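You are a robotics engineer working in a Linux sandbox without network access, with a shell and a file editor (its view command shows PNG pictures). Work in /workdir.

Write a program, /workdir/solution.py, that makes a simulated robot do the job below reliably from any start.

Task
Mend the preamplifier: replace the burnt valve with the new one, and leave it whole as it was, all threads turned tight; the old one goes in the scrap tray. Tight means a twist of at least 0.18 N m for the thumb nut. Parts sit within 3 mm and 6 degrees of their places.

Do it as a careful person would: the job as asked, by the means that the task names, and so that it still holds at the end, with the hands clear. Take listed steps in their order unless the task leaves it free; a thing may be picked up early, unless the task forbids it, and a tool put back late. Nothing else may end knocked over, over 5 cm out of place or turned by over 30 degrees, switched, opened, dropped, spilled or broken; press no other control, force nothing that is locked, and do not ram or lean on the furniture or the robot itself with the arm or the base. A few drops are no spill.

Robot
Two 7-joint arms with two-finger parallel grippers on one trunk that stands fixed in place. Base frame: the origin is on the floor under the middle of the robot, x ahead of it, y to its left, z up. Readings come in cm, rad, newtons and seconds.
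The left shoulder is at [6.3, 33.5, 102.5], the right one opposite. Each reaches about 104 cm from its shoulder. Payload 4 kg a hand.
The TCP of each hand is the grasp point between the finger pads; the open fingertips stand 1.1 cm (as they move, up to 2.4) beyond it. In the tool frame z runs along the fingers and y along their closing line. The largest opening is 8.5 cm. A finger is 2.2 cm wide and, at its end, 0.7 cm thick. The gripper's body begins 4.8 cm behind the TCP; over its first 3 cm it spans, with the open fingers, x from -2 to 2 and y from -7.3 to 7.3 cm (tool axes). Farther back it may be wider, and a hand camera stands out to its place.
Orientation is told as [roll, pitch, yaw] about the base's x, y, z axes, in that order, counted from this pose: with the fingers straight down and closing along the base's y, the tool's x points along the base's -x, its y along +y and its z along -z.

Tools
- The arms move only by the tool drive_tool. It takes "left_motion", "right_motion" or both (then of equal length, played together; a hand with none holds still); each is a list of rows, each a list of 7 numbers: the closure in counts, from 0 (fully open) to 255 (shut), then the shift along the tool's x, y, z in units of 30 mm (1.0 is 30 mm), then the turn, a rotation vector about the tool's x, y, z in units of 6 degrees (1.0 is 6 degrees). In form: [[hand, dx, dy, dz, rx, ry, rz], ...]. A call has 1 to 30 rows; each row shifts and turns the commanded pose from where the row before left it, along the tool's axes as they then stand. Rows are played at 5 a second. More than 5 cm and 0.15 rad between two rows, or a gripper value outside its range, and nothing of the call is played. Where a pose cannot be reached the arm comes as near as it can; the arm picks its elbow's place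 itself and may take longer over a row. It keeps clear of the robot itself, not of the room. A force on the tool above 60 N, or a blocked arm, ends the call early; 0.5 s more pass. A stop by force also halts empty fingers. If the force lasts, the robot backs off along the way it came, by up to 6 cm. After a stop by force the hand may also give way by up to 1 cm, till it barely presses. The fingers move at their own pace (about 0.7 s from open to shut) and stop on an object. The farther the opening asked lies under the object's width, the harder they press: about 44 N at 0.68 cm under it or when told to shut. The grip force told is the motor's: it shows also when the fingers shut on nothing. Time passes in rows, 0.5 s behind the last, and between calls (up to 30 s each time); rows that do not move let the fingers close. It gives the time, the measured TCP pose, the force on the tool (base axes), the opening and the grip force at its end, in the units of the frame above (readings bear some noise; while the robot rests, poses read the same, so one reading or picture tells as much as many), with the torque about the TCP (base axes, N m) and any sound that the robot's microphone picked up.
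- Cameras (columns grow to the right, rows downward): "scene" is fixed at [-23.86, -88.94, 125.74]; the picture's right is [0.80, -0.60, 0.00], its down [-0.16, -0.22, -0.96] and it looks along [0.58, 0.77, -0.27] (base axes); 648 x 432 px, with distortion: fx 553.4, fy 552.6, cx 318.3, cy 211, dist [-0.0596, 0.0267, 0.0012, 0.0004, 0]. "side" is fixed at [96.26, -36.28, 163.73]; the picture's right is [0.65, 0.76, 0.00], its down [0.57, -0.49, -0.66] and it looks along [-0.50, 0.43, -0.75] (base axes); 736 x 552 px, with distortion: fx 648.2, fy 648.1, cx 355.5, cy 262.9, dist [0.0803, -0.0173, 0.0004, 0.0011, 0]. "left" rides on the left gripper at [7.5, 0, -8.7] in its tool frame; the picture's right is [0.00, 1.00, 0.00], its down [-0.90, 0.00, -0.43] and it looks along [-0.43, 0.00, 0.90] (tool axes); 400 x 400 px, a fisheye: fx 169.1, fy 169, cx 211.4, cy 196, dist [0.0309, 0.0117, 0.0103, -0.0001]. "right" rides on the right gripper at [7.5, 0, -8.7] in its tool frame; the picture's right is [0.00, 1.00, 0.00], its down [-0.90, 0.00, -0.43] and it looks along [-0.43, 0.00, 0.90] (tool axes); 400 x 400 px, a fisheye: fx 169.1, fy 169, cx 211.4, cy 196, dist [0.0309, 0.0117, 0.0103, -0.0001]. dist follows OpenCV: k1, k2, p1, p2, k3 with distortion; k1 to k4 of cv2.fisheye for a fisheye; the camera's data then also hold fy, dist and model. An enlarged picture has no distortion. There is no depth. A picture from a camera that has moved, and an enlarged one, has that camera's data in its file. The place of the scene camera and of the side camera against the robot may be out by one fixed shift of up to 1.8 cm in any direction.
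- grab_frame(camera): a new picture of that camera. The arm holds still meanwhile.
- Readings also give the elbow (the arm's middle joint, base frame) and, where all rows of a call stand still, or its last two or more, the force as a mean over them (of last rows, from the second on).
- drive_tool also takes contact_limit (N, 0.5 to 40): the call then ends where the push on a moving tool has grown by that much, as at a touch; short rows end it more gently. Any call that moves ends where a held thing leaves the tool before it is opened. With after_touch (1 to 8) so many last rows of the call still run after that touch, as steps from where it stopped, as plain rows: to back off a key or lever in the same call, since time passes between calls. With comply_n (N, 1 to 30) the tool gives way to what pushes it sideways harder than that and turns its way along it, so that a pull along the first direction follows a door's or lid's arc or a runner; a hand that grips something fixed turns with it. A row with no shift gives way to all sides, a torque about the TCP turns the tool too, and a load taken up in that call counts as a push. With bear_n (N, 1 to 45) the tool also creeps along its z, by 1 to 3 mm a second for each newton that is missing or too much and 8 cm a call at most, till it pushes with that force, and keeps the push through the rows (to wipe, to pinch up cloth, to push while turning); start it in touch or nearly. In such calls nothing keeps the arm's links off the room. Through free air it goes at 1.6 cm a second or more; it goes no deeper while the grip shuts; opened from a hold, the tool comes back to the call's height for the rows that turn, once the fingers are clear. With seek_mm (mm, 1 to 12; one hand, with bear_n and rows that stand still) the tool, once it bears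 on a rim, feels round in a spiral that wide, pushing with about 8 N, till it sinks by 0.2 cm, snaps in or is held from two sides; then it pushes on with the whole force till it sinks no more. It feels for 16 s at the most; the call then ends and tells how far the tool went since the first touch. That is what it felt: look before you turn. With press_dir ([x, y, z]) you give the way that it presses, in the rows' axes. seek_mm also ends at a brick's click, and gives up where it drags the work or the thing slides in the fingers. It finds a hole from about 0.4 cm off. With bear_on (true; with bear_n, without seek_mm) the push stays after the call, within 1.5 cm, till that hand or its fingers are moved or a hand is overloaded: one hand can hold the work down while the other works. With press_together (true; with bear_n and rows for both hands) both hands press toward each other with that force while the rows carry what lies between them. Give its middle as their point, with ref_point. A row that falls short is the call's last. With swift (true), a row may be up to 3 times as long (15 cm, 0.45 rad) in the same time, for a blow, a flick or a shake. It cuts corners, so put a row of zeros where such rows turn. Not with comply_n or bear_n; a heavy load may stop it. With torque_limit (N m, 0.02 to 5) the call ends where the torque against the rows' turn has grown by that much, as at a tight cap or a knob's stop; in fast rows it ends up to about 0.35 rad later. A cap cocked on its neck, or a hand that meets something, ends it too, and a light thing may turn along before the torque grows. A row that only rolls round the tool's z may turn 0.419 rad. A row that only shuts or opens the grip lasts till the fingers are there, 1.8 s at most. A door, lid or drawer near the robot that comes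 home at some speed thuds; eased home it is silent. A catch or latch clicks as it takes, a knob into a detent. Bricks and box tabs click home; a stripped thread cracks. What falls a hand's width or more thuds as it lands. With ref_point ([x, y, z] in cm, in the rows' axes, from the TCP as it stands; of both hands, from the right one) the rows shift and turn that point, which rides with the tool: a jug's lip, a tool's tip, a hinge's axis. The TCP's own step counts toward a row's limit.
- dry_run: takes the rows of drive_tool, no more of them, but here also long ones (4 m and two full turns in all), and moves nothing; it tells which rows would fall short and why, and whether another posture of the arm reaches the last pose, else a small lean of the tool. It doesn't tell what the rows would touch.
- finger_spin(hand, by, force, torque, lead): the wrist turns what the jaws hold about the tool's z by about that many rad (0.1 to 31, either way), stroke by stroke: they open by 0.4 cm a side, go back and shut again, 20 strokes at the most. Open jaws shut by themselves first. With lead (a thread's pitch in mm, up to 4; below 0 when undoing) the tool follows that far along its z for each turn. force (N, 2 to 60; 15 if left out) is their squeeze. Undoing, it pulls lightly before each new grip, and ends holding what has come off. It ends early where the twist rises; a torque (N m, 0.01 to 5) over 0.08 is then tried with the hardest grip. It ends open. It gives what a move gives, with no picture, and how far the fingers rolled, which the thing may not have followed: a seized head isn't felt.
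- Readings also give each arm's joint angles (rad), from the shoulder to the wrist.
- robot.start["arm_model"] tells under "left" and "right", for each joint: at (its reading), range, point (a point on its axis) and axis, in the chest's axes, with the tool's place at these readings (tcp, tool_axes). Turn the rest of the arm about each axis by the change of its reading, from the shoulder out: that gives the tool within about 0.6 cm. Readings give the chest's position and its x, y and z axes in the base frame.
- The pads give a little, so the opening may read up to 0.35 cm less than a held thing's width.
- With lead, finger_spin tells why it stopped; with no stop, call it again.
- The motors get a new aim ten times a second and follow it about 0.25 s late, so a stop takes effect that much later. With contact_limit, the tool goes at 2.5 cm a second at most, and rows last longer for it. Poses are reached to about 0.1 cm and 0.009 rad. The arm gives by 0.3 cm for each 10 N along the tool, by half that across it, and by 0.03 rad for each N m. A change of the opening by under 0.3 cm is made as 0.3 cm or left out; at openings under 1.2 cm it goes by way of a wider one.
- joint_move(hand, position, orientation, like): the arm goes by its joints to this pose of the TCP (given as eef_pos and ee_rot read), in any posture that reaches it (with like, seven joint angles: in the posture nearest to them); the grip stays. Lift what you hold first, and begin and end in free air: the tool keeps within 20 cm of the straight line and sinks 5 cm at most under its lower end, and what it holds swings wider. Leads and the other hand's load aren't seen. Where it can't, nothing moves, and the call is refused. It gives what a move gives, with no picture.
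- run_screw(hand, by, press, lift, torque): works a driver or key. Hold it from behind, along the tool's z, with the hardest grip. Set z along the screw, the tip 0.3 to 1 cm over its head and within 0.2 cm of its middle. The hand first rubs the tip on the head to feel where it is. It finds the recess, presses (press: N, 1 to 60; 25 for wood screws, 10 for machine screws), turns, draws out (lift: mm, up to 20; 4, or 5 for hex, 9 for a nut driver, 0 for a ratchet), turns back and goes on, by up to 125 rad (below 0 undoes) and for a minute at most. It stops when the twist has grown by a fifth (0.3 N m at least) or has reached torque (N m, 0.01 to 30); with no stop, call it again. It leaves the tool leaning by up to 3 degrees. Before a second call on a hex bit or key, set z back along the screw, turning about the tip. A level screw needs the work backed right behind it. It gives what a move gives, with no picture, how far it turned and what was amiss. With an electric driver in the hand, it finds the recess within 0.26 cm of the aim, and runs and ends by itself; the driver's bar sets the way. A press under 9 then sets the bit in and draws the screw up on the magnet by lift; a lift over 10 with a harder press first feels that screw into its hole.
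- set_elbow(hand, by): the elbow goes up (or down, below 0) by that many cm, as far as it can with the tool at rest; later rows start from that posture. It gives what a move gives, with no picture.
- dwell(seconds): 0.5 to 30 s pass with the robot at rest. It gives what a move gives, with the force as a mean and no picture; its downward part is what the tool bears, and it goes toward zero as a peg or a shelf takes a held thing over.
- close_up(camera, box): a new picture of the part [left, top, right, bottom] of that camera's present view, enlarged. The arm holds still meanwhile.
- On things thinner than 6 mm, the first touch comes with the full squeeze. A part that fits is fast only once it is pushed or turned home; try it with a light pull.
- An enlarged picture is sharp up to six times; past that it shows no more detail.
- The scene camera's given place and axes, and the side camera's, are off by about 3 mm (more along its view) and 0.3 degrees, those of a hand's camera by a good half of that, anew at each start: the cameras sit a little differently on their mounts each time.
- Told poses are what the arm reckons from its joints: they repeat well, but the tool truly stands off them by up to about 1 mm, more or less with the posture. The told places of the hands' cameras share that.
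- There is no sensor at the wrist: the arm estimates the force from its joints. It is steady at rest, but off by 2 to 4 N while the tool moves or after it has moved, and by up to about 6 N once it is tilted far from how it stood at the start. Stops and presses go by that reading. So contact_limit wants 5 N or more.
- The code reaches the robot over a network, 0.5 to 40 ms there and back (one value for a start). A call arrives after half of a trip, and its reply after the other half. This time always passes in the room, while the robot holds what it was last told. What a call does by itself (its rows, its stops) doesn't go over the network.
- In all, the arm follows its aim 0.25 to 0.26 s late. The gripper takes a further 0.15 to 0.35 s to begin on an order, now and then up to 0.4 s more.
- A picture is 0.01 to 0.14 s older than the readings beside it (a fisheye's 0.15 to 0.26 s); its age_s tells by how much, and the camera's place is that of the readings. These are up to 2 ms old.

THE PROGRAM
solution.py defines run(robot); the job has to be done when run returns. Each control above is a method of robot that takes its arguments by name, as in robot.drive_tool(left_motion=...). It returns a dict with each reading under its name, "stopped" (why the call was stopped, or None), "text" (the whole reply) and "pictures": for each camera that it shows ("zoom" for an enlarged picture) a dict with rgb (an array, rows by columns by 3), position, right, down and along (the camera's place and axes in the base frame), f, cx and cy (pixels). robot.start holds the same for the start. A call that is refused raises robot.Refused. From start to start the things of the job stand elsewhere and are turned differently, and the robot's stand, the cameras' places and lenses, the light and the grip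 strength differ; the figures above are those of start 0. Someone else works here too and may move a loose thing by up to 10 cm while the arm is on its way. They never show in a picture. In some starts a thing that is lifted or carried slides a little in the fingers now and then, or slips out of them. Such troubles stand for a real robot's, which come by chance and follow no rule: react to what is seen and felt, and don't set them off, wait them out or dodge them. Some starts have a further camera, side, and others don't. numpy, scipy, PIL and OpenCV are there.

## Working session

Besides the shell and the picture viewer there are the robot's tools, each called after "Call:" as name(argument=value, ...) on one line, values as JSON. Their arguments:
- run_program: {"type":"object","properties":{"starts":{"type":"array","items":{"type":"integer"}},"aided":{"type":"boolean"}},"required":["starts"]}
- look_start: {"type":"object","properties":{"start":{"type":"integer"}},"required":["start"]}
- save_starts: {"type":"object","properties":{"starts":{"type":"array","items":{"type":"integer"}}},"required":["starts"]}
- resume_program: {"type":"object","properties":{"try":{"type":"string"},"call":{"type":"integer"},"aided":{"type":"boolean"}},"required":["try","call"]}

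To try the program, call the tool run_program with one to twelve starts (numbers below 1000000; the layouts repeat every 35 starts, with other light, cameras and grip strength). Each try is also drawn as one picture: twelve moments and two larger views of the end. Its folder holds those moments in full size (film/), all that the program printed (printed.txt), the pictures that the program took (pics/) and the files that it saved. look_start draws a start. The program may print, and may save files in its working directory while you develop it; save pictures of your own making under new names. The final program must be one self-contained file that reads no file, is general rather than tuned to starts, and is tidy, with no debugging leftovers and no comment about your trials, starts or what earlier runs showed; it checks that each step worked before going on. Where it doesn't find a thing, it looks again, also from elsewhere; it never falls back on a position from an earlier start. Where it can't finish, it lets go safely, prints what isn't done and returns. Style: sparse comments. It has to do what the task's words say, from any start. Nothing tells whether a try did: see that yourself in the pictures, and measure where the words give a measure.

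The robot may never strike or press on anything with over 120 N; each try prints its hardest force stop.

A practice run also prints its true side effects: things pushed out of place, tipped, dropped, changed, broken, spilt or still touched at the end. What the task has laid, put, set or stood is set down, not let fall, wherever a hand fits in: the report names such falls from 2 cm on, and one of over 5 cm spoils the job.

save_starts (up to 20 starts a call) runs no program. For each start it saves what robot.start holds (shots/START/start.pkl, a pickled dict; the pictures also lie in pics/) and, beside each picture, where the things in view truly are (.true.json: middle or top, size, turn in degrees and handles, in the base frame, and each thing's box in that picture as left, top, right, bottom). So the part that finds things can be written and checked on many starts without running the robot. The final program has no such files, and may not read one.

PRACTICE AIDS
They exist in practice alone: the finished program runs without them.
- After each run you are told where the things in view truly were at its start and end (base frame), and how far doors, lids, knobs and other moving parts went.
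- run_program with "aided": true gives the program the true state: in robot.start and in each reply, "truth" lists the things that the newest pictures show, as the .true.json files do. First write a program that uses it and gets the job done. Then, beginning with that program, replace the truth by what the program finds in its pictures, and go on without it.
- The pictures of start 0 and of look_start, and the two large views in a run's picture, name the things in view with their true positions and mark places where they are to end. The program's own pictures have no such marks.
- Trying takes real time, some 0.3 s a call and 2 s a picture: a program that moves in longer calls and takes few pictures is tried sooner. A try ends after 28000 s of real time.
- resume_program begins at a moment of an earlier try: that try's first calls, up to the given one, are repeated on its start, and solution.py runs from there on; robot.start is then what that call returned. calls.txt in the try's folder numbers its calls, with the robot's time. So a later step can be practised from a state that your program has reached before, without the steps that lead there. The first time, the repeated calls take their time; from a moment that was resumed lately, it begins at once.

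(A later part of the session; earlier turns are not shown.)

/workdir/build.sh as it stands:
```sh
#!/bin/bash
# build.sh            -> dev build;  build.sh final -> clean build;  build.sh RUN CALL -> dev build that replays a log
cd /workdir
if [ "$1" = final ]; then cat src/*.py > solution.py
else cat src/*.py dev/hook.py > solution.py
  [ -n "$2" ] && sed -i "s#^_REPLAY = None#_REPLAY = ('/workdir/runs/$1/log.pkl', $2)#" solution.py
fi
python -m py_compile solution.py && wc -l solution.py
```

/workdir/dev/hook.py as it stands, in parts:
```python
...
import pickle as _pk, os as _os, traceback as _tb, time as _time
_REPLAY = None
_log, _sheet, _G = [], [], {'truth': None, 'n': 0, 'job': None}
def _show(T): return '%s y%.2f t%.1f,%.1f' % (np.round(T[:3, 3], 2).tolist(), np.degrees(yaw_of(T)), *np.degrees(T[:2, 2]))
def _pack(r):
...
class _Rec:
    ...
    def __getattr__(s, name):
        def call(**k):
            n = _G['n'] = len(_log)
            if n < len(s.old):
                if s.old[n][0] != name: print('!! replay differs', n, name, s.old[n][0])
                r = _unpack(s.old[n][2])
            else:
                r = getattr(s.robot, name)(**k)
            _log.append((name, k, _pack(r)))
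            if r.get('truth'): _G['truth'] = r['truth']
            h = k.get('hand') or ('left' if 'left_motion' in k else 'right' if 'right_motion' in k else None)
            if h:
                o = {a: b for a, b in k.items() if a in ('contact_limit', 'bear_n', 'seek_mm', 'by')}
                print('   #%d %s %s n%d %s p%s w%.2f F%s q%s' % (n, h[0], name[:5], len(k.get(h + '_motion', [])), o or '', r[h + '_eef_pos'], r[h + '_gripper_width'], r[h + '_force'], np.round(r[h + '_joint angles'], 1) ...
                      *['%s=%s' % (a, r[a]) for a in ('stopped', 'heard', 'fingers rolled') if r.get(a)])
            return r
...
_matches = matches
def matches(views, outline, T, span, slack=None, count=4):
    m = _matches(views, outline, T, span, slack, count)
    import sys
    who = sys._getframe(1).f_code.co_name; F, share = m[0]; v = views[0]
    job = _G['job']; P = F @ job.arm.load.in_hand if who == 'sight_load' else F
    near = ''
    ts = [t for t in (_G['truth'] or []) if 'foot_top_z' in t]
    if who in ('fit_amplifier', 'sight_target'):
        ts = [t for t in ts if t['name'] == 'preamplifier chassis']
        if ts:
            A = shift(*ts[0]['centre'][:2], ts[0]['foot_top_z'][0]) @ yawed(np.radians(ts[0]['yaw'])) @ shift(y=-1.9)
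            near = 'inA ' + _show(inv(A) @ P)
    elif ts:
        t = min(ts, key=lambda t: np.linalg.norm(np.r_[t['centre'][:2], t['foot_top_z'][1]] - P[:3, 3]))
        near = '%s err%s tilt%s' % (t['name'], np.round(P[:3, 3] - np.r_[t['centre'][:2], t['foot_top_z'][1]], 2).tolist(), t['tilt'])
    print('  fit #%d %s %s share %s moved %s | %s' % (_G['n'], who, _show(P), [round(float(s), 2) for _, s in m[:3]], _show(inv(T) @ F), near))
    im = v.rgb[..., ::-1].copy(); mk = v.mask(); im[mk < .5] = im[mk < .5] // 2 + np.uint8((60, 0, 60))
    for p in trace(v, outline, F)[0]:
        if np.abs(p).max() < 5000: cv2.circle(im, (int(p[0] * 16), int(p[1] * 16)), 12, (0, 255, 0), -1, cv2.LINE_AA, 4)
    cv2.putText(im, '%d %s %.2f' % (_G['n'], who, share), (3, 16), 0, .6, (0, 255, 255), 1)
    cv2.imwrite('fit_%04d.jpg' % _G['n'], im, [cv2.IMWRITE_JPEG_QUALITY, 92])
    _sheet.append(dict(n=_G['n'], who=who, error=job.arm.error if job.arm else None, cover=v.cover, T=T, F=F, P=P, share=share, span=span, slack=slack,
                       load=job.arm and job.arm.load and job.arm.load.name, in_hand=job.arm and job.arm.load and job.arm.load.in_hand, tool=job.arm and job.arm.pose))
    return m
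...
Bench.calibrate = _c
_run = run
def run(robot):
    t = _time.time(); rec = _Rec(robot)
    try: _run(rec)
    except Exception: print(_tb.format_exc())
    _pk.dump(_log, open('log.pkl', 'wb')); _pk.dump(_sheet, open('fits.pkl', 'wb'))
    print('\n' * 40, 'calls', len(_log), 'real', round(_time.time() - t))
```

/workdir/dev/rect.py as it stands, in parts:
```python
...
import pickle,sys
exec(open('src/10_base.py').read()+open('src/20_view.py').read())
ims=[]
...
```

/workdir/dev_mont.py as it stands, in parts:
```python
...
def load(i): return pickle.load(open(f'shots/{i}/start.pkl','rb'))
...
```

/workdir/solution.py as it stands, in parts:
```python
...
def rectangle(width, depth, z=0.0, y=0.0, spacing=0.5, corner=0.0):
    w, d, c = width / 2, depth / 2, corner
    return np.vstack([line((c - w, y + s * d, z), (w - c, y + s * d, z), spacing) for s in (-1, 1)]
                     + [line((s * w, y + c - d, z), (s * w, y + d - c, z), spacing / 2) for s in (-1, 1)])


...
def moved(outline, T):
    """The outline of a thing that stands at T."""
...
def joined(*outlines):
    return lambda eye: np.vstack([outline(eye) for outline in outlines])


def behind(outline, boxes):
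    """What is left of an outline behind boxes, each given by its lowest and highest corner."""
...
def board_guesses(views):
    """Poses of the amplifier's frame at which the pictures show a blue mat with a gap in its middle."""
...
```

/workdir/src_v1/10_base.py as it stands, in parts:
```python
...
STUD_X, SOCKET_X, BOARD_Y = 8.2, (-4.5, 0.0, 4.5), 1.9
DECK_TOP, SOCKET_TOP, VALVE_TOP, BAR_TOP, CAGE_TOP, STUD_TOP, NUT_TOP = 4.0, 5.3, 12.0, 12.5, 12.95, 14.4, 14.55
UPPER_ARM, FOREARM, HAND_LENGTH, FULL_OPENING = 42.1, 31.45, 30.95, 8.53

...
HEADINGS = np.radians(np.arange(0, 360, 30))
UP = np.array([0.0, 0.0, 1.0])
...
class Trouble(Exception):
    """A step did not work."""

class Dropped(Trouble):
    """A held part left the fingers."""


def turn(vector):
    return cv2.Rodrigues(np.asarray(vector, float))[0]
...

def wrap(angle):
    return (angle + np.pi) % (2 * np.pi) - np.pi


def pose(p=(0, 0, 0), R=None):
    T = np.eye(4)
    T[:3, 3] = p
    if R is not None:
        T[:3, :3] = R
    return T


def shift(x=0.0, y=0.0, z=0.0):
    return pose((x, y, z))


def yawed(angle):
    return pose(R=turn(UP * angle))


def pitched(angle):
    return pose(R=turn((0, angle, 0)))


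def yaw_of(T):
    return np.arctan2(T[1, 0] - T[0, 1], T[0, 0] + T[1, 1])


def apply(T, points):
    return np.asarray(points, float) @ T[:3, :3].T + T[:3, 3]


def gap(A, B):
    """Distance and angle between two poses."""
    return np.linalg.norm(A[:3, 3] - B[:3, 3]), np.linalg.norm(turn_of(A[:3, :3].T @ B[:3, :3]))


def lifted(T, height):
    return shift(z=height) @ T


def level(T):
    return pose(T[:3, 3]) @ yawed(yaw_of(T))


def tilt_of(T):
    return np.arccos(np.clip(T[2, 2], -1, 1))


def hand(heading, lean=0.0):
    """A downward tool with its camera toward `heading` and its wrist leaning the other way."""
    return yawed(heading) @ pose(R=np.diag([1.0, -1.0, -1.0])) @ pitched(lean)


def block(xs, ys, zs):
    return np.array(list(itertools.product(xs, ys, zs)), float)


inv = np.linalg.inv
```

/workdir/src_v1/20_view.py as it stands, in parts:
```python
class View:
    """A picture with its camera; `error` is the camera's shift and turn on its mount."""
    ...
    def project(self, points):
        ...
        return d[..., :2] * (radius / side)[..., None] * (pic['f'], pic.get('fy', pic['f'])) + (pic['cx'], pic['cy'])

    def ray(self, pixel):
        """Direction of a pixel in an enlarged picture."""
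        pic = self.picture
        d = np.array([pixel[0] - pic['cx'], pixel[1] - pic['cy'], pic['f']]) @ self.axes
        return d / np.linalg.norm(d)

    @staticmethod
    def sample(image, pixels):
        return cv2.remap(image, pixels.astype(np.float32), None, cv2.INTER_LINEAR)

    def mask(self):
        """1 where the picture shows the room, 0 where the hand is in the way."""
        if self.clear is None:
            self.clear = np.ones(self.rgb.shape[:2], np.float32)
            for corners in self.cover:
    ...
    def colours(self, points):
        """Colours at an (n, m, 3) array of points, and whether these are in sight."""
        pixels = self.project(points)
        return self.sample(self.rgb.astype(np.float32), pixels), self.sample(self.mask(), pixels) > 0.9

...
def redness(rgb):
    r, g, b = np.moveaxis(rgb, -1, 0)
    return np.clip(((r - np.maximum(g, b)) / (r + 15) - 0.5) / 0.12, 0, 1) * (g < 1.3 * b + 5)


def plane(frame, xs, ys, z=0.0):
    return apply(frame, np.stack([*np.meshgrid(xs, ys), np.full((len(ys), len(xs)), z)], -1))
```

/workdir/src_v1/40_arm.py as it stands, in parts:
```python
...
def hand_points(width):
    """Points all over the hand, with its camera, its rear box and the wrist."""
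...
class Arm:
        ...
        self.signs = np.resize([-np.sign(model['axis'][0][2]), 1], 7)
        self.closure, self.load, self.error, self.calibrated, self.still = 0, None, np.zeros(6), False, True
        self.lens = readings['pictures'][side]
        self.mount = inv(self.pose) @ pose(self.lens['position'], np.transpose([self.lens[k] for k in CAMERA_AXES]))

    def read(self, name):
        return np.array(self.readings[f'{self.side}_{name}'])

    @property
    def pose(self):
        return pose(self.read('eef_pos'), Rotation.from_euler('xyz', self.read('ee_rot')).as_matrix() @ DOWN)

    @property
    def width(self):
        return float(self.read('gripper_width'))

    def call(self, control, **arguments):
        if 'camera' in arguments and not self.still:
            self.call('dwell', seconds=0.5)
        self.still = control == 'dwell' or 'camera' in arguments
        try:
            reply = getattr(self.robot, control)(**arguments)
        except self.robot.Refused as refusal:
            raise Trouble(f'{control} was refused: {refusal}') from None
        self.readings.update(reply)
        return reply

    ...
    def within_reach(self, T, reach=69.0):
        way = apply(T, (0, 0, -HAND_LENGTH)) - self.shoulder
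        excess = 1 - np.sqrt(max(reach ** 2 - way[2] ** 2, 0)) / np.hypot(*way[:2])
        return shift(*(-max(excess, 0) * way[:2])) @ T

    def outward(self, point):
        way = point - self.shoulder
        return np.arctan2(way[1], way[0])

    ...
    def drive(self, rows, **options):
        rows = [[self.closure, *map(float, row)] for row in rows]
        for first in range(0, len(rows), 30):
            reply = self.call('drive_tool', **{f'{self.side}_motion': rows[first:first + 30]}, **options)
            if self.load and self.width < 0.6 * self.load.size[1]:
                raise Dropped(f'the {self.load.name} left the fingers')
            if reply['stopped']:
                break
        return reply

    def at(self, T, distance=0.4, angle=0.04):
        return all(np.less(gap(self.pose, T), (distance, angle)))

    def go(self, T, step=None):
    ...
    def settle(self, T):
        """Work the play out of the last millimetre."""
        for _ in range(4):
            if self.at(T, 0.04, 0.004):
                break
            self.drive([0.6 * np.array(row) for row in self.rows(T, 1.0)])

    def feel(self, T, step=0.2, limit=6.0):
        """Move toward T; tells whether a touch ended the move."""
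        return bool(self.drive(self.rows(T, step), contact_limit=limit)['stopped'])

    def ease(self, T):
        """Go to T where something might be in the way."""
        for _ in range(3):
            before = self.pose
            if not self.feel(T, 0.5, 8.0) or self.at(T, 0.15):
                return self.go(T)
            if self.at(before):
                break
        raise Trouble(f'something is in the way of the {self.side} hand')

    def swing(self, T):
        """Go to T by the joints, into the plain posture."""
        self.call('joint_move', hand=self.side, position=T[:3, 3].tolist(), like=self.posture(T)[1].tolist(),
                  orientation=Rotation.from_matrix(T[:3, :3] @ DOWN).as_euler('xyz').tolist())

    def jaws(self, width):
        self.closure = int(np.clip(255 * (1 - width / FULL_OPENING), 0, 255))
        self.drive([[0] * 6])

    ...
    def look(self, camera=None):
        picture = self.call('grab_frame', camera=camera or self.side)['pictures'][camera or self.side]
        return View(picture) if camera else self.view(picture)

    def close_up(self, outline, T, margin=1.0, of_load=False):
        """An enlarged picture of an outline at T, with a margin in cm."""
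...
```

```bash
cd /workdir && python - <<'E'
def sub(f,a,b):
    s=open(f).read(); assert s.count(a)==1,(f,a,s.count(a)); open(f,'w').write(s.replace(a,b))
f='src/10_base.py'
sub(f,'''class Dropped(Trouble):
    """A held part left the fingers."""


''','')
sub(f,'''def wrap(angle):
    return (angle + np.pi) % (2 * np.pi) - np.pi


''','')
sub(f,'''def tilt_of(T):
    return np.arccos(np.clip(T[2, 2], -1, 1))


''','')
f='src/20_view.py'
s=open(f).read(); a=s.index('    def ray(self'); b=s.index('    @staticmethod'); open(f,'w').write(s[:a]+s[b:])
f='src/40_arm.py'
sub(f,'''            if self.load and self.width < 0.6 * self.load.size[1]:
                raise Dropped(f'the {self.load.name} left the fingers')
''','''            if self.lost_load:
                raise Trouble(f'the {self.load.name} left the fingers')
''')
sub(f,'''    def call(self, control''','''    @property
    def lost_load(self):
        return self.load is not None and self.width < self.load.size[1] - 0.6

    def call(self, control''')
sub(f,'''        for _ in range(4):
            if self.at(T, 0.04, 0.004):''','''        for _ in range(3):
            if self.at(T, 0.05, 0.006):''')
sub(f,'''    def swing(self, T):''','''    def press(self, force, **options):
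        return self.drive([[0] * 6] * 10, bear_n=force, press_dir=(-UP @ self.pose[:3, :3]).tolist(), **options)

    def swing(self, T):''')
E
cat > src/50_bench.py <<'E'


class Part:
    """A loose part. `rise` is the TCP's height over its top in the grip, `home` its place in the amplifier."""

    def __init__(self, name, outline, size, rise=0.0, home=None, spots=()):
        self.name, self.outline, self.size, self.rise, self.home, self.spots = name, outline, size, rise, home, spots
        self.round = size[0] == size[1]
        self.opening = min(size[1] + (1.8 if size[1] < 5 else 3), FULL_OPENING)
        self.corners = block((-size[0] / 2, size[0] / 2), (-size[1] / 2, size[1] / 2), (-size[2], 0))
        self.seated, self.pose, self.in_hand = home is not None, None, None

    @property
    def lying(self):
        return self.pose[2, 2] < 0.5

    def sightings(self, view, T, reach, spin, count=4):
        """Where a picture shows the part near T and at T's height: poses, shares and lines of sight."""
        frame = level(T)
        outline, span = moved(self.outline, inv(frame) @ T), np.array([reach, reach, 0, 0, 0, spin])
        for found, share in matches(view, outline, frame, span, span + (0, 0, 0.4, 0, 0, 0), count):
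            ray = (found[:3, 3] - view.eye) / (found[2, 3] - view.eye[2])
            yield shift(*ray * (T - found)[2, 3]) @ found @ inv(frame) @ T, share, ray


class Bench:
    """What stands where, and the looking that keeps this up to date."""

    def __init__(self, robot):
        readings = dict(robot.start)
        self.arms = [Arm(robot, readings, side) for side in ('left', 'right')]
        self.arm = self.amp = self.board = self.burnt = None
        nut_spots = ((-19.5, 1), (-28.5, 1), (25, 7.5), (31, 7.5), (17, -4))
        self.nuts = [Part(f'{side} nut', nut_outline, (2.6, 2.6, 1.6), 1.1, shift(x, 0, NUT_TOP), nut_spots)
                     for side, x in (('left', -STUD_X), ('right', STUD_X))]
        self.cage = Part('cage', cage_outline, (21, 5.6, 8.95), -0.35, shift(z=CAGE_TOP), ((-24, -4.3), (-24, 7)))
        self.bar = Part('clamp bar', bar_outline, (19, 3.4, 0.8), 1.7, shift(z=BAR_TOP), ((-24, 7.4), (-24, 5.4), (-24, -5)))
        self.valves = [Part('valve', valve_outline, (2.8, 2.8, 7.8), -1.6, shift(x, 0, VALVE_TOP)) for x in SOCKET_X]
        self.new = Part('new valve', valve_outline, (2.8, 2.8, 7.8), -1.6)
        self.tray = Part('tray', tray_outline, (11.5, 8.5, 3.0))
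        self.parts = [*self.nuts, self.cage, self.bar, *self.valves, self.new, self.tray]

    def place_amplifier(self, T):
        for part in self.parts:
            if part.seated:
                part.pose = T @ part.home if self.board is None else T @ inv(self.amp) @ part.pose
        self.amp = T

    def stud(self, nut):
        return self.amp @ shift(nut.home[0, 3], 0, STUD_TOP)

    def amplifier_outline(self):
        boxes = [((-10.3, 5, 4), (-2.2, 9.4, 9.2)), ((1.6, 5.5, 4), (4.4, 8.3, 9)), ((6.1, 5.5, 4), (8.9, 8.3, 9)),
                 ((-8.8, -1.5, 4), (8.8, 1.5, VALVE_TOP))]
        pieces = [moved(nut_outline, nut.home) if nut.seated else moved(stud_outline, inv(self.amp) @ self.stud(nut))
                  for nut in self.nuts]
        for cover in [part for part in (self.cage, self.bar) if part.seated][:1]:
            pieces.append(moved(cover.outline, cover.home))
            boxes.append(apply(cover.home, cover.corners)[[0, -1]] + ((-0.2,), (0.2,)))
        return joined(behind(chassis_outline, boxes), *pieces)

    def obstacles(self, but):
        """Upright boxes, each as the pose of its top and its half sizes; beside the board, room is left for others."""
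        boxes = [(self.amp @ shift(x, y, z), half) for x, y, z, *half in (
            (0, 2.5, DECK_TOP, 12, 7.5), (5.25, -5.6, 3, 3.2, 0.7), (-6.25, 7.2, 9.3, 4.1, 2.2), (5.25, 6.9, 9, 3.7, 1.5),
            (-STUD_X, 0, STUD_TOP, 0.6, 0.6), (STUD_X, 0, STUD_TOP, 0.6, 0.6))]
        boxes += [(self.board @ shift(x, y, z), half) for x, y, z, *half in (
            (17.5, 6.4, 1.4, 2, 2), (0, 33.5, 7, 80, 20), (-59, 12, 30, 20, 20))]
        boxes += [(self.tray.pose @ shift(s * x, s * y), half)
                  for x, y, *half in ((5.6, 0, 0.15, 4.25), (0, 4.1, 5.75, 0.15)) for s in (-1, 1)]
        for part in self.parts:
            if part not in (but, self.tray):
                corners = apply(inv(level(part.pose)) @ part.pose, part.corners)
                low, high = corners.min(0), corners.max(0)
                boxes.append((level(part.pose) @ shift(*(low + high)[:2] / 2, high[2]), (high - low)[:2] / 2))
        return np.array([inv(T) for T, _ in boxes]), np.array([(*half, 0) for _, half in boxes])

    @staticmethod
    def clearance(points, obstacles):
        frames, halves = obstacles
        local = points @ frames[:, :3, :3].transpose(0, 2, 1) + frames[:, None, :3, 3]
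        local[..., :2] = abs(local[..., :2])
        return (local - halves[:, None]).max(2).min()

    def raised(self, T, part=None, grip=None):
        """T, lifted till the hand and its load pass over everything on the board."""
        points = hand_points(3.0)
        part = part or (self.arm and self.arm.load)
        if part:
            points = np.vstack([points, apply(part.in_hand if grip is None else inv(grip), part.corners)])
        return lifted(T, max(0, self.amp[2, 3] + NUT_TOP + 1.6 - apply(T, points)[:, 2].min()))

    def rise(self):
        self.arm.go(self.raised(self.arm.pose))

    def overhead(self, T):
        return self.arm.within_reach(lifted(T, self.amp[2, 3] + 37 - T[2, 3]))

    @staticmethod
    def rest_pose(arm):
        place = arm.shoulder + (44, 6 * np.sign(arm.shoulder[1]), 13)
        return pose(place) @ hand(-np.sign(arm.shoulder[1]))

    def retire(self):
        if self.arm:
            self.rise()
            self.arm.go(self.overhead(self.arm.pose))
            self.arm.swing(self.rest_pose(self.arm))
            self.arm = None

    def travel(self, arm, T):
        """Take a hand to T by way of the free air over the board."""
        if arm is not self.arm:
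            self.retire()
            self.arm = arm
            arm.go(self.overhead(T))
        if np.hypot(*(T - arm.pose)[:2, 3]) > 1.5 or gap(T, arm.pose)[1] > 0.12:
            self.rise()
            arm.go(self.raised(T))
        (arm.go if self.raised(T)[2, 3] < T[2, 3] + 0.5 else arm.ease)(T)

    def nearest_arm(self, point):
        return min(self.arms, key=lambda arm: (not arm.calibrated, np.linalg.norm(point - arm.shoulder)))

    @staticmethod
    def viewpoint(arm, point, height, turned=0.0, lean=0.0):
        return arm.within_reach(pose(point + UP * height) @ hand(arm.outward(point) + turned, lean))

    def camera_over(self, arm, T, point):
        """Take a hand, turned like T, to where its camera is over a point, but not past the board's left end."""
        T = self.raised(T)
        T = shift(*(point - (T @ arm.mount)[:3, 3])[:2]) @ T
        T = shift(*self.amp[:3, 0] * max(0, -30 - (inv(self.amp) @ T)[0, 3])) @ T
        self.travel(arm, arm.within_reach(T, 72))

    def find_amplifier(self):
        """Find the board in whole pictures, then the amplifier from near by."""
        views = [arm.look() for arm in self.arms] + [self.arms[0].look('scene')]
        for arm in self.arms:
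            arm.swing(self.rest_pose(arm))
        self.arm = None
        for guess in board_guesses(views):
            self.place_amplifier(guess)
            arm = self.nearest_arm(guess[:3, 3])
            self.travel(arm, self.viewpoint(arm, guess[:3, 3], 29, np.sign(-arm.shoulder[1])))
            if self.fit_amplifier((3, 3, 2, 0, 0, 0.1)):
                return
        raise Trouble('the amplifier was not found')

    def fit_amplifier(self, span):
        outline = self.amplifier_outline()
        T, share = matches(self.arm.close_up(outline, self.amp, span[0]), outline, self.amp, span)[0]
        if share > 0.55:
            self.place_amplifier(T)
        return share > 0.55

    def sight_amplifier(self):
        if not (self.fit_amplifier((1, 1, 0.01, 0, 0, 0.03)) or self.fit_amplifier((11, 11, 0.01, 0, 0, 0.5))):
            raise Trouble('the amplifier is not in sight')

    def calibrate(self, arm):
        """Work out how the hand's camera sits on its mount, from the nuts as seen from several sides."""
        seen = []
        for turned, lean, height in ((-2.1, 0, 22), (-0.7, 0.35, 22), (0, 0, 27), (0.7, -0.35, 22), (2.1, 0, 22)):
            self.travel(arm, self.viewpoint(arm, self.amp[:3, 3], height, turned, lean))
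            for k, nut in enumerate(self.nuts):
                view = arm.close_up(nut_outline, nut.pose)
                T, share, _ = next(nut.sightings(view, nut.pose, 0.9, 0))
                if share > 0.5:
                    seen.append((view.picture, k, view.project(T[:3, 3])))

        def misses(x):
            places = x[6:].reshape(2, 3)
            angles = [(View(picture, x[:6]).project(places[k]) - pixel) / picture['f'] for picture, k, pixel in seen]
            return np.r_[np.ravel(angles) / 0.0015, x[:3] / 0.15, x[3:6] / 0.0025]

        guess = np.concatenate([np.zeros(6)] + [nut.pose[:3, 3] for nut in self.nuts])
        fit = least_squares(misses, guess, loss='soft_l1', x_scale='jac')
        left, right = fit.x[6:].reshape(2, 3)
        if len(seen) < 6 or np.median(abs(fit.fun)) > 1.5 or abs(np.linalg.norm(right - left) - 2 * STUD_X) > 0.25:
            raise Trouble('the nuts were not seen well')
        arm.error, arm.calibrated = fit.x[:6], True
        self.place_amplifier(pose((left + right) / 2 - NUT_TOP * UP) @ yawed(np.arctan2(*(right - left)[1::-1])))

    def survey(self):
        if not (self.arm and self.fit_amplifier((3, 3, 2, 0, 0, 0.1))):
            self.find_amplifier()
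        middle = self.amp[:3, 3]
        for arm in sorted(self.arms, key=lambda arm: arm is not self.arm):
            if not arm.calibrated and np.hypot(*(middle - arm.shoulder)[:2]) < 84:
                self.calibrate(arm)
        self.board = self.amp
        self.new.pose, self.tray.pose = self.board @ shift(17.5, 6.4, 7.9), self.board @ shift(27.2, -1.6, 3.0)

    def sight(self, part, reach=1.0, need=0.55):
        """Look for a part near its last place; gives the line of sight if it is there."""
        view = self.arm.close_up(part.outline, part.pose, reach + 0.3)
        spin = 0 if part.round and not part.lying else reach / 10
        T, share, ray = next(part.sightings(view, part.pose, reach, spin))
        if share > need:
            part.pose = T
            return ray
        return None

    def locate(self, arm, part, grip):
        """Look at a part from straight above and on the hand's way to it; tells whether it is near its last place."""
        before, sights = part.pose, []
        self.camera_over(arm, before @ grip, before[:3, 3])
        while (ray := self.sight(part)) is not None:
            if gap(before, part.pose)[0] > 0.9:
                return False
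            sights.append((part.pose[:3, 3], ray))
            if len(sights) == 2:
                (first, steep), (second, slant) = sights
                climb = (first - second) @ (slant - steep) / (np.sum((slant - steep) ** 2) + 0.01)
                part.pose = shift(*climb * slant[:2], climb * (abs(climb) > 0.2)) @ part.pose
                return abs(climb) < 0.7
            self.travel(arm, lifted(part.pose @ grip, max(3.4 - part.rise, 2.5)))
        self.hunt(part)
        return False

    def resting_poses(self, part, spot):
        """Ways in which a loose part may rest near a spot, each with the turn that is to be searched."""
        tops = [0.0]
        if self.clearance(spot[None] * (1, 1, 0), self.obstacles(part)) < 6 and part is not self.tray:
            tops += [DECK_TOP] + [cover.home[2, 3] for cover in (self.cage, self.bar) if cover.seated][:1]
        for top in tops:
            T = shift(*spot[:2], self.amp[2, 3] + top) @ yawed(yaw_of(part.pose))
            for spin in (0,) if part.round else (0.2, np.pi / 2):
                yield lifted(T, part.size[2]), spin
            if part in (self.new, self.burnt):
                yield lifted(T, 1.5) @ pitched(np.pi / 2), np.pi

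    def hunt(self, part):
        """Search for a part round its last place, from several sides, and then all along the board."""
        if part.seated:
            self.camera_over(self.arm, self.arm.pose, self.amp[:3, 3])
            return self.sight_amplifier()
        last, obstacles = part.pose, self.obstacles(part)
        spots = [last[:3, 3]] * 2 + [apply(self.board, (x, -2, 0)) for x in (-28, -14, 0, 14, 28, 44)]
        for spot, turned in zip(spots, itertools.cycle((-1.0, 1.0))):
            arm = self.arm if self.arm.load else self.nearest_arm(spot)
            self.camera_over(arm, self.viewpoint(arm, spot * (1, 1, 0), self.amp[2, 3] + 20, turned), spot)
            view = arm.close_up(part.outline, shift(*spot[:2], self.amp[2, 3] + part.size[2]), 13)
            found = [sighting for T, spin in self.resting_poses(part, spot) for sighting in part.sightings(view, T, 13, spin, 8)]
            for T, share, _ in sorted(found, key=lambda sighting: -sighting[1])[:8]:
                part.pose = T
                vacant = self.clearance(apply(T, [(0, 0, -0.7 * part.size[2])]), obstacles) > 0
                if share > 0.5 and vacant and self.sight(part, need=0.65) is not None:
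                    return None
            part.pose = last
        raise Trouble(f'the {part.name} was not found')

    def sight_load(self):
        """Measure how the load sits in the fingers, which may have let it slide."""
        arm, part = self.arm, self.arm.load
        outline = moved(part.outline, part.in_hand)
        view = arm.close_up(outline, arm.pose, 0.8, of_load=True)
        T, share = matches(view, outline, arm.pose, (1, 0, 1, 0, 0.2, 0), (0.08, 0.04, 0.4, 0.004, 0.08, 0.004))[0]
        if share > 0.45:
            part.in_hand = inv(arm.pose) @ T @ part.in_hand

    def sight_target(self, outline, T):
        """The exact place of a stud or a socket."""
        view = self.arm.close_up(outline, T, 0.5)
        found, share = matches(view, outline, T, (0.2, 0.2, 0, 0, 0, 0), (0.15, 0.15, 0.01, 0, 0, 0))[0]
        return found if share > 0.5 else T

    def find_burnt_valve(self):
        """The burnt valve's top is milky; a sound one's is a mirror and full of contrast."""
        arm = self.nearest_arm(self.amp[:3, 3])
        for turned in (1.0, -1.0, 0.0):
            self.travel(arm, self.viewpoint(arm, self.amp[:3, 3], 21, turned * np.sign(-arm.shoulder[1])))
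            self.sight_amplifier()
            view = arm.close_up(lambda eye: rectangle(12, 3, VALVE_TOP), self.amp)
            contrasts = []
            for valve in self.valves:
                disc = plane(valve.pose, *[np.linspace(-0.7, 0.7, 25)] * 2, -1.2)
                low, high = np.percentile(view.colours(disc)[0].sum(-1) + 10, (15, 85))
                contrasts.append(np.log(high / low))
            first, second, _ = np.argsort(contrasts)
            if contrasts[first] < 0.65 * contrasts[second]:
                self.burnt = self.valves[first]
                self.burnt.name, self.burnt.outline, self.new.home = 'burnt valve', burnt_outline, self.burnt.home
                return
        raise Trouble('no valve looks burnt')

    def sight_tray(self, T):
        self.camera_over(self.arm, T, self.tray.pose[:3, 3])
        if self.sight(self.tray, 2.0) is None:
            self.hunt(self.tray)

    def tray_is_filled(self):
        self.sight_tray(self.viewpoint(self.arm, self.tray.pose[:3, 3], 15))
        view = self.arm.close_up(tray_outline, self.tray.pose)
        rgb, visible = view.colours(plane(self.tray.pose, np.linspace(-4.5, 4.5, 40), np.linspace(-3, 3, 30), -1.5))
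        return redness(rgb)[visible].mean() < 0.85
E
cat > src/60_job.py <<'E'


class Job(Bench):
    def grips(self, part):
        """Ways to hold a part: its pose, the tool's pose in its frame, and a cost."""
        if part.lying:
            for angle, lean in itertools.product((0, np.pi), (0, 0.4, -0.4, 0.7, -0.7, 0.85, -0.85)):
                tool = pose(apply(part.pose, (0, 0, -2.6)) + 1.1 * UP) @ hand(yaw_of(part.pose) + angle, lean)
                yield part.pose, inv(part.pose) @ tool, abs(lean)
            return
        for lean in (0,) if part in self.nuts else (0, 0.1, -0.1, 0.2, -0.2, 0.3, -0.3, 0.4):
            rise = part.rise + (1.1 * abs(np.sin(lean)) - 2.3 * (1 - np.cos(lean)) if part is self.bar else 0)
            for angle in HEADINGS if part.round else (0, np.pi):
                if part.round:
                    start = pose(part.pose[:3, 3]) @ yawed(yaw_of(self.amp) + angle)
                    yield start, shift(z=rise) @ hand(0, lean), 15 * abs(lean)
                else:
                    yield part.pose, shift(z=rise) @ hand(angle, lean), 15 * abs(lean)

    def cost(self, arm, part, T, grip, obstacles):
        tool = T @ grip
        strain = arm.strain(tool) + arm.strain(self.raised(tool, part, grip))
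        if strain == np.inf:
            return strain
        points = apply(tool, hand_points(part.opening))
        room = self.clearance(points, obstacles)
        if room < 0.1 or points[:, 2].min() < min(self.amp[2, 3], *apply(T, part.corners)[:, 2]):
            return np.inf
        return strain + 3 * max(1.2 - room, 0)

    def best_place(self, arm, part, start, grip, places):
        obstacles = self.obstacles(part)
        options = [(extra + self.cost(arm, part, T, grip, obstacles), T) for T, extra in places(start)]
        return min([(np.inf, None)] + options, key=lambda option: option[0])

    def plan(self, part, places):
        """The arm and the grip that serve best both where the part is and where it is to go."""
        obstacles, best = self.obstacles(part), (np.inf,)
        options = [(extra + (arm is not self.arm) + self.cost(arm, part, start, grip, obstacles), arm, start, grip)
                   for arm in self.arms if arm.calibrated for start, grip, extra in self.grips(part)]
        for cost, arm, start, grip in sorted(options, key=lambda option: option[0])[:40]:
            if cost < best[0]:
                cost += self.best_place(arm, part, start, grip, places)[0]
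                best = min(best, (cost, arm, start, grip), key=lambda option: option[0])
        if best[0] == np.inf:
            raise Trouble(f'no hand can get at the {part.name}')
        return best[1:]

    def parking(self, part):
        """Free places on the mat."""
        obstacles, found = self.obstacles(part), []
        for rank, spot in enumerate(part.spots):
            T = self.board @ shift(*spot, part.size[2])
            footprint = plane(T, *(np.linspace(-s / 2, s / 2, 15) for s in part.size[:2]), -part.size[2])
            if self.clearance(footprint.reshape(-1, 3), obstacles) > 0.5:
                found += [(T @ yawed(angle), 0.5 * rank) for angle in (HEADINGS if part.round else [0])]
        return lambda start: found

    def homing(self, part):
        def places(start):
            home = self.amp @ part.home
            if part in self.nuts:
                return [(home @ yawed(angle), 0) for angle in HEADINGS]
            if part.round:
                return [(pose(home[:3, 3]) @ yawed(yaw_of(start) + angle), 6 * (angle > 0)) for angle in HEADINGS]
            return [(home, 0)]
        return places

    def scrapping(self, start):
        """Poses of a valve that lies on the tray's floor, or leans far over with its pins on it."""
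        floor = self.tray.pose @ shift(z=-2.6)
        return [(floor @ yawed(angle) @ shift(x, 0, z) @ pitched(-lean) @ shift(z=7.8),
                 20 * max(0.87 - lean, 0) + 2 * abs(np.sin(angle)))
                for x, z, lean in ((3.9, 1.5, np.pi / 2), (3.3, 0.6, 0.87), (3.3, 0.55, 0.75), (3.3, 0.45, 0.6), (3.3, 0.35, 0.45))
                for angle in np.add.outer((0, np.pi), (0, 0.3, -0.3, 0.6, -0.6)).flat]

    def reach_for(self, part, places):
        """Put open fingers round a part, looking at it on the way."""
        for _ in range(5):
            arm, part.pose, grip = self.plan(part, places)
            if self.locate(arm, part, grip):
                T = part.pose @ grip
                arm.jaws(part.opening)
                arm.go(lifted(T, arm.pose[2, 3] - T[2, 3]))
                arm.ease(T)
                arm.settle(T)
                return arm
        raise Trouble(f'the {part.name} is not where it was')

    @staticmethod
    def grasp(arm, part):
        arm.jaws(0)
        if abs(arm.width - part.size[1] + 0.1) > 0.35:
            raise Trouble(f'the fingers missed the {part.name}')
        part.in_hand = inv(arm.pose) @ part.pose
        part.in_hand[1, 3] = 0
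        arm.load, part.seated = part, False
        arm.go(lifted(arm.pose, 3.0), step=0.4)

    def take(self, part, places):
        if not (self.arm and self.arm.load):
            self.grasp(self.reach_for(part, places), part)
        self.rise()

    def bring(self, part, places):
        """Carry the load over the best of its places, and give that place."""
        arm = self.arm
        cost, goal = self.best_place(arm, part, arm.pose @ part.in_hand, inv(part.in_hand), places)
        if cost == np.inf:
            raise Trouble(f'there is no place for the {part.name}')
        self.travel(arm, self.raised(goal @ inv(part.in_hand)))
        self.sight_load()
        return goal

    def height_over(self, goal):
        return (self.arm.pose @ self.arm.load.in_hand - goal)[2, 3]

    def hover(self, goal, height):
        """Hold the load exactly that high over its goal."""
        arm = self.arm
        self.travel(arm, lifted(goal @ inv(arm.load.in_hand), height))
        self.sight_load()
        T = lifted(goal @ inv(arm.load.in_hand), height)
        arm.go(T)
        arm.settle(T)

    def touch_down(self, goal, leeway):
        """Lower the load till it bears; tells whether it came within `leeway` of its goal."""
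        for _ in range(2):
            self.arm.feel(lifted(self.arm.pose, -0.7 - self.height_over(goal)))
            if self.height_over(goal) < leeway:
                return True
        return False

    def let_go(self):
        arm, part = self.arm, self.arm.load
        part.pose, arm.load = arm.pose @ part.in_hand, None
        arm.jaws(part.opening)

    def set_down(self, part, places):
        goal = self.bring(part, places)
        self.hover(goal, 1.5)
        if not self.touch_down(goal, 0.5):
            raise Trouble(f'something lies under the {part.name}')
        self.let_go()
        part.pose = lifted(level(part.pose), (goal - part.pose)[2, 3])
        self.rise()
        if self.sight(part) is None:
            self.hunt(part)

    def insert(self, part, goal, entry, leeway):
        """Lower the load into its place from `entry` above it, and feel for the hole if it meets a rim."""
        for attempt in range(3):
            self.hover(goal, entry)
            if self.touch_down(goal, leeway):
                return
            if attempt:
                self.arm.press(8, seek_mm=4)
                if self.touch_down(goal, leeway):
                    return
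            self.arm.go(lifted(self.arm.pose, entry - self.height_over(goal)))
        raise Trouble(f'the {part.name} does not go into its place')

    def look_past_load(self, goal, aside):
        """Look at the amplifier with the load held beside its place."""
        self.camera_over(self.arm, goal @ inv(self.arm.load.in_hand), goal[:3, 3] + aside)
        self.sight_amplifier()

    def sits_well(self, part):
        """Look at a part that the open hand has just left; tells whether it is at home."""
        arm, home = self.arm, self.amp @ part.home
        part.seated, part.pose = True, pose(home[:3, 3]) @ yawed(yaw_of(part.pose)) if part.round else home
        grip = pose(R=(inv(part.pose) @ arm.pose)[:3, :3]) if part in self.nuts else inv(part.in_hand)
        seen = self.locate(arm, part, lifted(grip, part.rise) if part in self.nuts else grip)
        self.rise()
        return seen and gap(part.pose, self.amp @ part.home)[0] < 0.35

    def spin(self, nut, way, **options):
        """One bout of strokes on a nut that is on its stud; gives why it stopped."""
        arm = self.reach_for(nut, self.parking(nut) if way < 0 else self.homing(nut))
        reply = arm.call('finger_spin', hand=arm.side, by=31 * way, lead=way * 10 * PITCH, **options)
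        height = nut.pose[2, 3] - self.amp[2, 3] - NUT_TOP
        turns = reply.get('fingers rolled', 0) / (2 * np.pi)
        nut.pose = lifted(nut.pose, np.clip(height - PITCH * turns, 0, THREAD) - height)
        return reply['stopped'] or ''

    def unscrew(self, nut):
        for _ in range(7):
            if 'come off' in self.spin(nut, -1, force=25):
                nut.pose = level(self.arm.pose @ hand(0)) @ shift(z=-nut.rise - 0.2)
                return self.grasp(self.arm, nut)
            self.arm.jaws(nut.opening)
        raise Trouble(f'the {nut.name} does not come off')

    def put_aside(self, part):
        if part in self.nuts and part.seated:
            self.unscrew(part)
        self.take(part, self.parking(part))
        self.set_down(part, self.parking(part))

    def scrap_valve(self):
        valve = self.burnt
        if valve.seated or self.arm.load or not self.tray_is_filled():
            self.take(valve, self.scrapping)
            arm = self.arm
            self.sight_tray(arm.pose)
            goal, tray = self.bring(valve, self.scrapping), self.tray.pose
            self.hover(goal, 3.5)
            if self.sight(self.tray, need=0.35) is None or gap(tray, self.tray.pose)[0] > 0.6:
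                raise Trouble('the tray is not where it was')
            if not self.touch_down(goal, 0.8):
                raise Trouble('the burnt valve does not reach the floor of the tray')
            self.let_go()
            arm.go(arm.pose @ shift(z=-4), step=1.0)
            valve.pose = self.tray.pose @ shift(3.9, 0, -1.1) @ pitched(np.pi / 2)
            if not self.tray_is_filled():
                raise Trouble('the burnt valve is not in the tray')

    def plug_valve(self):
        valve, places = self.new, self.homing(self.new)
        self.take(valve, places)
        arm = self.arm
        goal = self.bring(valve, places)
        self.look_past_load(goal, 1.5 * goal[:3, 0])
        socket = self.sight_target(socket_outline, self.amp @ valve.home @ shift(z=SOCKET_TOP - VALVE_TOP))
        goal = pose(socket[:3, 3] + UP * (VALVE_TOP - SOCKET_TOP), goal[:3, :3])
        self.insert(valve, goal, 2.0, 0.75)
        if 'snap' not in str(arm.press(28).get('heard')) and not arm.feel(lifted(arm.pose, 1.5), limit=8.0):
            raise Trouble('the new valve is not fast in its socket')
        self.let_go()
        if not self.sits_well(valve):
            raise Trouble('the new valve does not sit in its socket')

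    def refit(self, part):
        places = self.homing(part)
        self.take(part, places)
        self.look_past_load(self.amp @ part.home, -9 * self.amp[:3, 1])
        left, right = (self.sight_target(stud_outline, self.stud(nut))[:3, 3] for nut in self.nuts)
        self.place_amplifier(shift(*(left + right)[:2] / 2, self.amp[2, 3]) @ yawed(np.arctan2(*(right - left)[1::-1])))
        self.insert(part, self.bring(part, places), STUD_TOP - part.home[2, 3] + 1.4, 0.4)
        self.let_go()
        if not self.sits_well(part):
            raise Trouble(f'the {part.name} does not sit in its place')

    def start_nut(self, nut):
        places = self.homing(nut)
        self.take(nut, places)
        goal = self.bring(nut, places)
        self.look_past_load(goal, 1.5 * goal[:3, 0])
        stud = self.sight_target(stud_outline, self.stud(nut))
        goal = pose(stud[:3, 3] + UP * (NUT_TOP + THREAD - STUD_TOP), goal[:3, :3])
        self.insert(nut, goal, 1.6, 0.4)
        self.let_go()
        nut.seated, nut.pose = True, goal

    def fasten(self, nut):
        """Screw a nut down till two bouts in a row end at the torque, and it is seen to sit on the cage."""
        if not nut.seated:
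            self.start_nut(nut)
        stops = 0
        for _ in range(9):
            stopped = self.spin(nut, 1, force=20, torque=TIGHT)
            stops = stops + 1 if 'twist' in stopped or 'too hard' in stopped else 0
            self.arm.jaws(nut.opening)
            if stops >= 2 and self.sits_well(nut):
                return
        self.unscrew(nut)
        raise Trouble(f'the {nut.name} does not screw down')

    def recover(self):
        """Take stock after a trouble: note where a lost load fell, open empty fingers and rise."""
        arm = self.arm
        if not arm:
            return
        arm.call('dwell', seconds=1.0)
        if arm.lost_load:
            part = arm.load
            self.let_go()
            part.pose = next(self.resting_poses(part, part.pose[:3, 3]))[0]
        elif not arm.load:
            arm.jaws(min(max(arm.width + 1, 4.6), FULL_OPENING))
        self.rise()

    def persist(self, step, *arguments):
        for attempt in range(6):
            try:
                if attempt:
                    self.recover()
                step(*arguments)
                return True
            except Trouble as trouble:
                print(f'Trouble: {trouble}.')
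        return False

    def stand_down(self):
        """Put down what is still held, on the mat, and take the hands away."""
        if self.arm and self.arm.load:
            arm, part = self.arm, self.arm.load
            start = arm.pose @ part.in_hand
            spot = self.board @ shift(*(part.spots[0] if part.spots else (17.5, 6.4)), part.size[2])
            self.travel(arm, self.raised(pose(spot[:3, 3], start[:3, :3]) @ inv(part.in_hand)))
            self.touch_down(spot, 0.5)
            self.let_go()
        self.retire()

    def steps(self):
        yield 'find the amplifier', self.survey
        for part in (*self.nuts, self.cage, self.bar):
            yield f'take off the {part.name}', self.put_aside, part
        yield 'find the burnt valve', self.find_burnt_valve
        yield 'put the burnt valve in the tray', self.scrap_valve
        yield 'plug in the new valve', self.plug_valve
        for part in (self.bar, self.cage):
            yield f'put back the {part.name}', self.refit, part
        for nut in self.nuts:
            yield f'screw on the {nut.name}', self.fasten, nut


def run(robot):
    job = Job(robot)
    steps = list(job.steps())
    while steps and job.persist(*steps[0][1:]):
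        print(f'Done: {steps.pop(0)[0]}.')
    if steps:
        print('Not done:', '; '.join(step[0] for step in steps))
    if not job.persist(job.stand_down):
        print('Not done: take the hands away.')
E
python - <<'E'
def sub(f,a,b):
    s=open(f).read(); assert s.count(a)==1,(f,a,s.count(a)); open(f,'w').write(s.replace(a,b))
sub('/workdir/src/10_base.py',"UPPER_ARM, FOREARM","PITCH, THREAD, TIGHT = 0.1, 0.6, 0.5\nUPPER_ARM, FOREARM")
f='/workdir/dev/hook.py'
sub(f,"def matches(views, outline, T, span, slack=None, count=4):\n    m = _matches(views,","def matches(v, outline, T, span, slack=None, count=4):\n    m = _matches(v,")
sub(f,"; F, share = m[0]; v = views[0]","; F, share = m[0]\n    if who == 'sightings':\n        fr = sys._getframe(2)\n        while fr.f_code.co_name.startswith('<'): fr = fr.f_back\n        who = fr.f_code.co_name + ':' + fr.f_back.f_code.co_name")
sub(f,"cv2.imwrite('fit_%04d.jpg' % _G['n'],","cv2.imwrite('fit_%04d%s.jpg' % (_G['n'], ('_%d' % len(_sheet)) * who.startswith('hunt')),")
sub(f,"            n = _G['n'] = len(_log)\n","            n = _G['n'] = len(_log)\n            if _time.time() > _LIMIT: raise SystemError('dev time limit')\n")
sub(f,"_REPLAY = None\n","_REPLAY = None\n_LIMIT = 9e99\n")
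sub(f,"_run = run\n","""_loc = Bench.locate
def _l(self, arm, part, grip):
    b = part.pose; r = _loc(self, arm, part, grip)
    ts = [t for t in (_G['truth'] or []) if 'foot_top_z' in t]; e = ''
    if ts:
        t = min(ts, key=lambda t: np.linalg.norm(np.r_[t['centre'][:2], t['foot_top_z'][1]] - part.pose[:3, 3]))
        e = '%s err%s' % (t['name'], np.round(part.pose[:3, 3] - np.r_[t['centre'][:2], t['foot_top_z'][1]], 2).tolist())
    print('  LOC #%d' % _G['n'], part.name, r, _show(part.pose), 'by', np.round((part.pose - b)[:3, 3], 2).tolist(), e); return r
Bench.locate = _l
_run = run
""")
sub(f,"'calls', len(_log), 'real', round(_time.time() - t))","'calls', len(_log), 'real', round(_time.time() - t), 'began', _time.strftime('%H:%M:%S', _time.gmtime(t)))")
sub('/workdir/build.sh','fi\npython','  [ -n "$LIMIT" ] && sed -i "s#^_LIMIT = 9e99#_LIMIT = $(( $(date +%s) + 60 * $LIMIT ))#" solution.py\nfi\npython')
E
cat dev/t6.py; ./build.sh
```

```text
# planner check over all layouts, with true places
exec(open('dev/lib.py').read())
sys.path.insert(0,'.'); from dev_list import things
class R: pass
for i in [int(a) for a in sys.argv[1:]] or range(35):
    r=R(); r.start=pickle.load(open(f'shots/{i}/start.pkl','rb')); ch=[t for k,t in things(i).items() if k[0]=='preamplifier chassis'][0]
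    j=Job(r); A=shift(*ch['centre'][:2],76.9)@yawed(np.radians(ch['yaw']))@shift(y=-1.9)
    j.place_amplifier(A); j.board=A; j.new.pose, j.tray.pose = A @ shift(17.5, 6.4, 7.9), A @ shift(27.2, -1.6, 3.0)
    for a in j.arms: a.calibrated=np.hypot(*(A[:3,3]-a.shoulder)[:2])<84
    j.burnt=j.valves[2]; j.new.home=j.burnt.home; out='%d %s'%(i,''.join(a.side[0] for a in j.arms if a.calibrated)); t=time.time()
    for p,kind in [(j.nuts[0],'p'),(j.nuts[1],'p'),(j.cage,'p'),(j.bar,'p'),(j.burnt,'s'),(j.new,'h'),(j.bar,'h'),(j.cage,'h'),(j.nuts[0],'h'),(j.nuts[1],'h')]:
        pl={'p':j.parking,'h':j.homing,'s':lambda p:j.scrapping}[kind](p)
        try: arm,start,grip=j.plan(p,pl)
        except Trouble as e: out+=' | FAIL '+p.name; continue
        j.arm=arm; c,goal=j.best_place(arm,p,start,grip,pl); c0=j.cost(arm,p,start,grip,j.obstacles(p))
        t0,t1=inv(A)@start@grip,inv(A)@goal@grip; hd=lambda T:round(np.degrees(np.arctan2(T[1,0],T[0,0])))
        out+=' |%s %d>%d'%(arm.side[0],hd(t0),hd(t1))+(' L%d'%np.degrees(np.arcsin(t1[2,0])) if abs(t1[2,0])>.01 else '')+(' @%d'%round(t1[0,3]) if kind=='p' and p.round else '')+(' c%.0f'%(c+c0) if c+c0>7 else '')
        p.pose=goal if kind!='s' else j.tray.pose @ shift(3.9, 0, -1.0) @ pitched(np.pi / 2)
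    print(out,round(time.time()-t,1))
1258 solution.py
```

```bash
cd /workdir && python - <<'E'
def sub(f,a,b):
    s=open(f).read(); assert s.count(a)==1,(f,a,s.count(a)); open(f,'w').write(s.replace(a,b))
f='src/50_bench.py'
sub(f,'''        for part in self.parts:
            if part.seated:
                part.pose = T @ part.home if self.board is None else T @ inv(self.amp) @ part.pose
        self.amp = T
''','''        self.amp = T
        for part in self.parts:
            if part.seated:
                part.pose = T @ part.home
''')
sub(f,'''        self.camera_over(arm, before @ grip, before[:3, 3])
''','''        self.camera_over(arm, before @ grip, before[:3, 3])
        arm.jaws(part.opening)
''')
sub(f,'''        if part.seated:
            self.camera_over(self.arm, self.arm.pose, self.amp[:3, 3])
            return self.sight_amplifier()
        last, obstacles = part.pose, self.obstacles(part)
''','''        last, obstacles = part.pose, self.obstacles(part)
        if part.seated:
            self.camera_over(self.arm, self.arm.pose, self.amp[:3, 3])
            self.sight_amplifier()
            if self.sight(part) is not None:
                return
''')
sub(f,'''                vacant = self.clearance(apply(T, [(0, 0, -0.7 * part.size[2])]), obstacles) > 0
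                if share > 0.5 and vacant and self.sight(part, need=0.65) is not None:
                    return None
''','''                taken = part.round and self.clearance(apply(T, [(0, 0, -0.7 * part.size[2])]), obstacles) < 0
                if share > 0.5 and not taken and self.sight(part, need=0.65) is not None:
                    part.seated = False
                    return
''')
f='src/60_job.py'
sub(f,"                arm.jaws(part.opening)\n                arm.go(lifted(T, arm","                arm.go(lifted(T, arm")
s=open(f).read(); a=s.index('    def sits_well('); b=s.index('    def spin(')
open(f,'w').write(s[:a]+'''    def sits_well(self, part):
        part.seated, part.pose = True, self.amp @ part.home
        arm, part.pose, grip = self.plan(part, self.homing(part))
        return self.locate(arm, part, grip) and gap(part.pose, self.amp @ part.home)[0] < 0.35

'''+s[b:])
sub(f,'''            part.pose = next(self.resting_poses(part, part.pose[:3, 3]))[0]
''','''            spot = part.pose[:3, 3]
            part.seated = part.home is not None and np.hypot(*(spot - (self.amp @ part.home)[:3, 3])[:2]) < 1
            part.pose = self.amp @ part.home if part.seated else next(self.resting_poses(part, spot))[0]
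''')
E
python dev/t6.py 0 3 12 18 32 | cut -c1-200; LIMIT=62 ./build.sh
```

```text
0 lr |l 0>60 @-20 |l 0>0 @-29 |l 0>0 |l 0>0 |l 0>17 L49 |r 180>180 |l 0>0 |l 0>0 |l 60>0 |l 0>0 1.9
3 r |r 60>60 @-20 |r 30>60 @31 |r 180>180 |r 180>180 L11 |r 180>180 L49 |r 180>180 |r 180>180 L11 |r 180>180 |r 60>60 |r 60>30 2.0
12 lr |l 0>60 @-20 |r 30>60 @31 |l 0>0 L11 |l 0>0 L5 |r 180>180 L49 |r 180>180 |l 0>0 L5 |l 0>0 L11 |l 60>0 |r 60>30 1.7
18 lr |l 0>60 @-20 |l 0>30 @-28 |l 0>0 |l 0>0 |l 180>0 L44 |l 60>0 L22 c8 |l 0>0 |l 0>0 |l 60>0 |l 30>0 1.4
32 lr |r 60>60 @31 |l 0>60 @-20 |l 0>0 |l 0>0 |l 0>0 L42 |l 0>0 |l 0>0 |l 0>0 |r 60>60 |l 60>0 3.6
1259 solution.py
```

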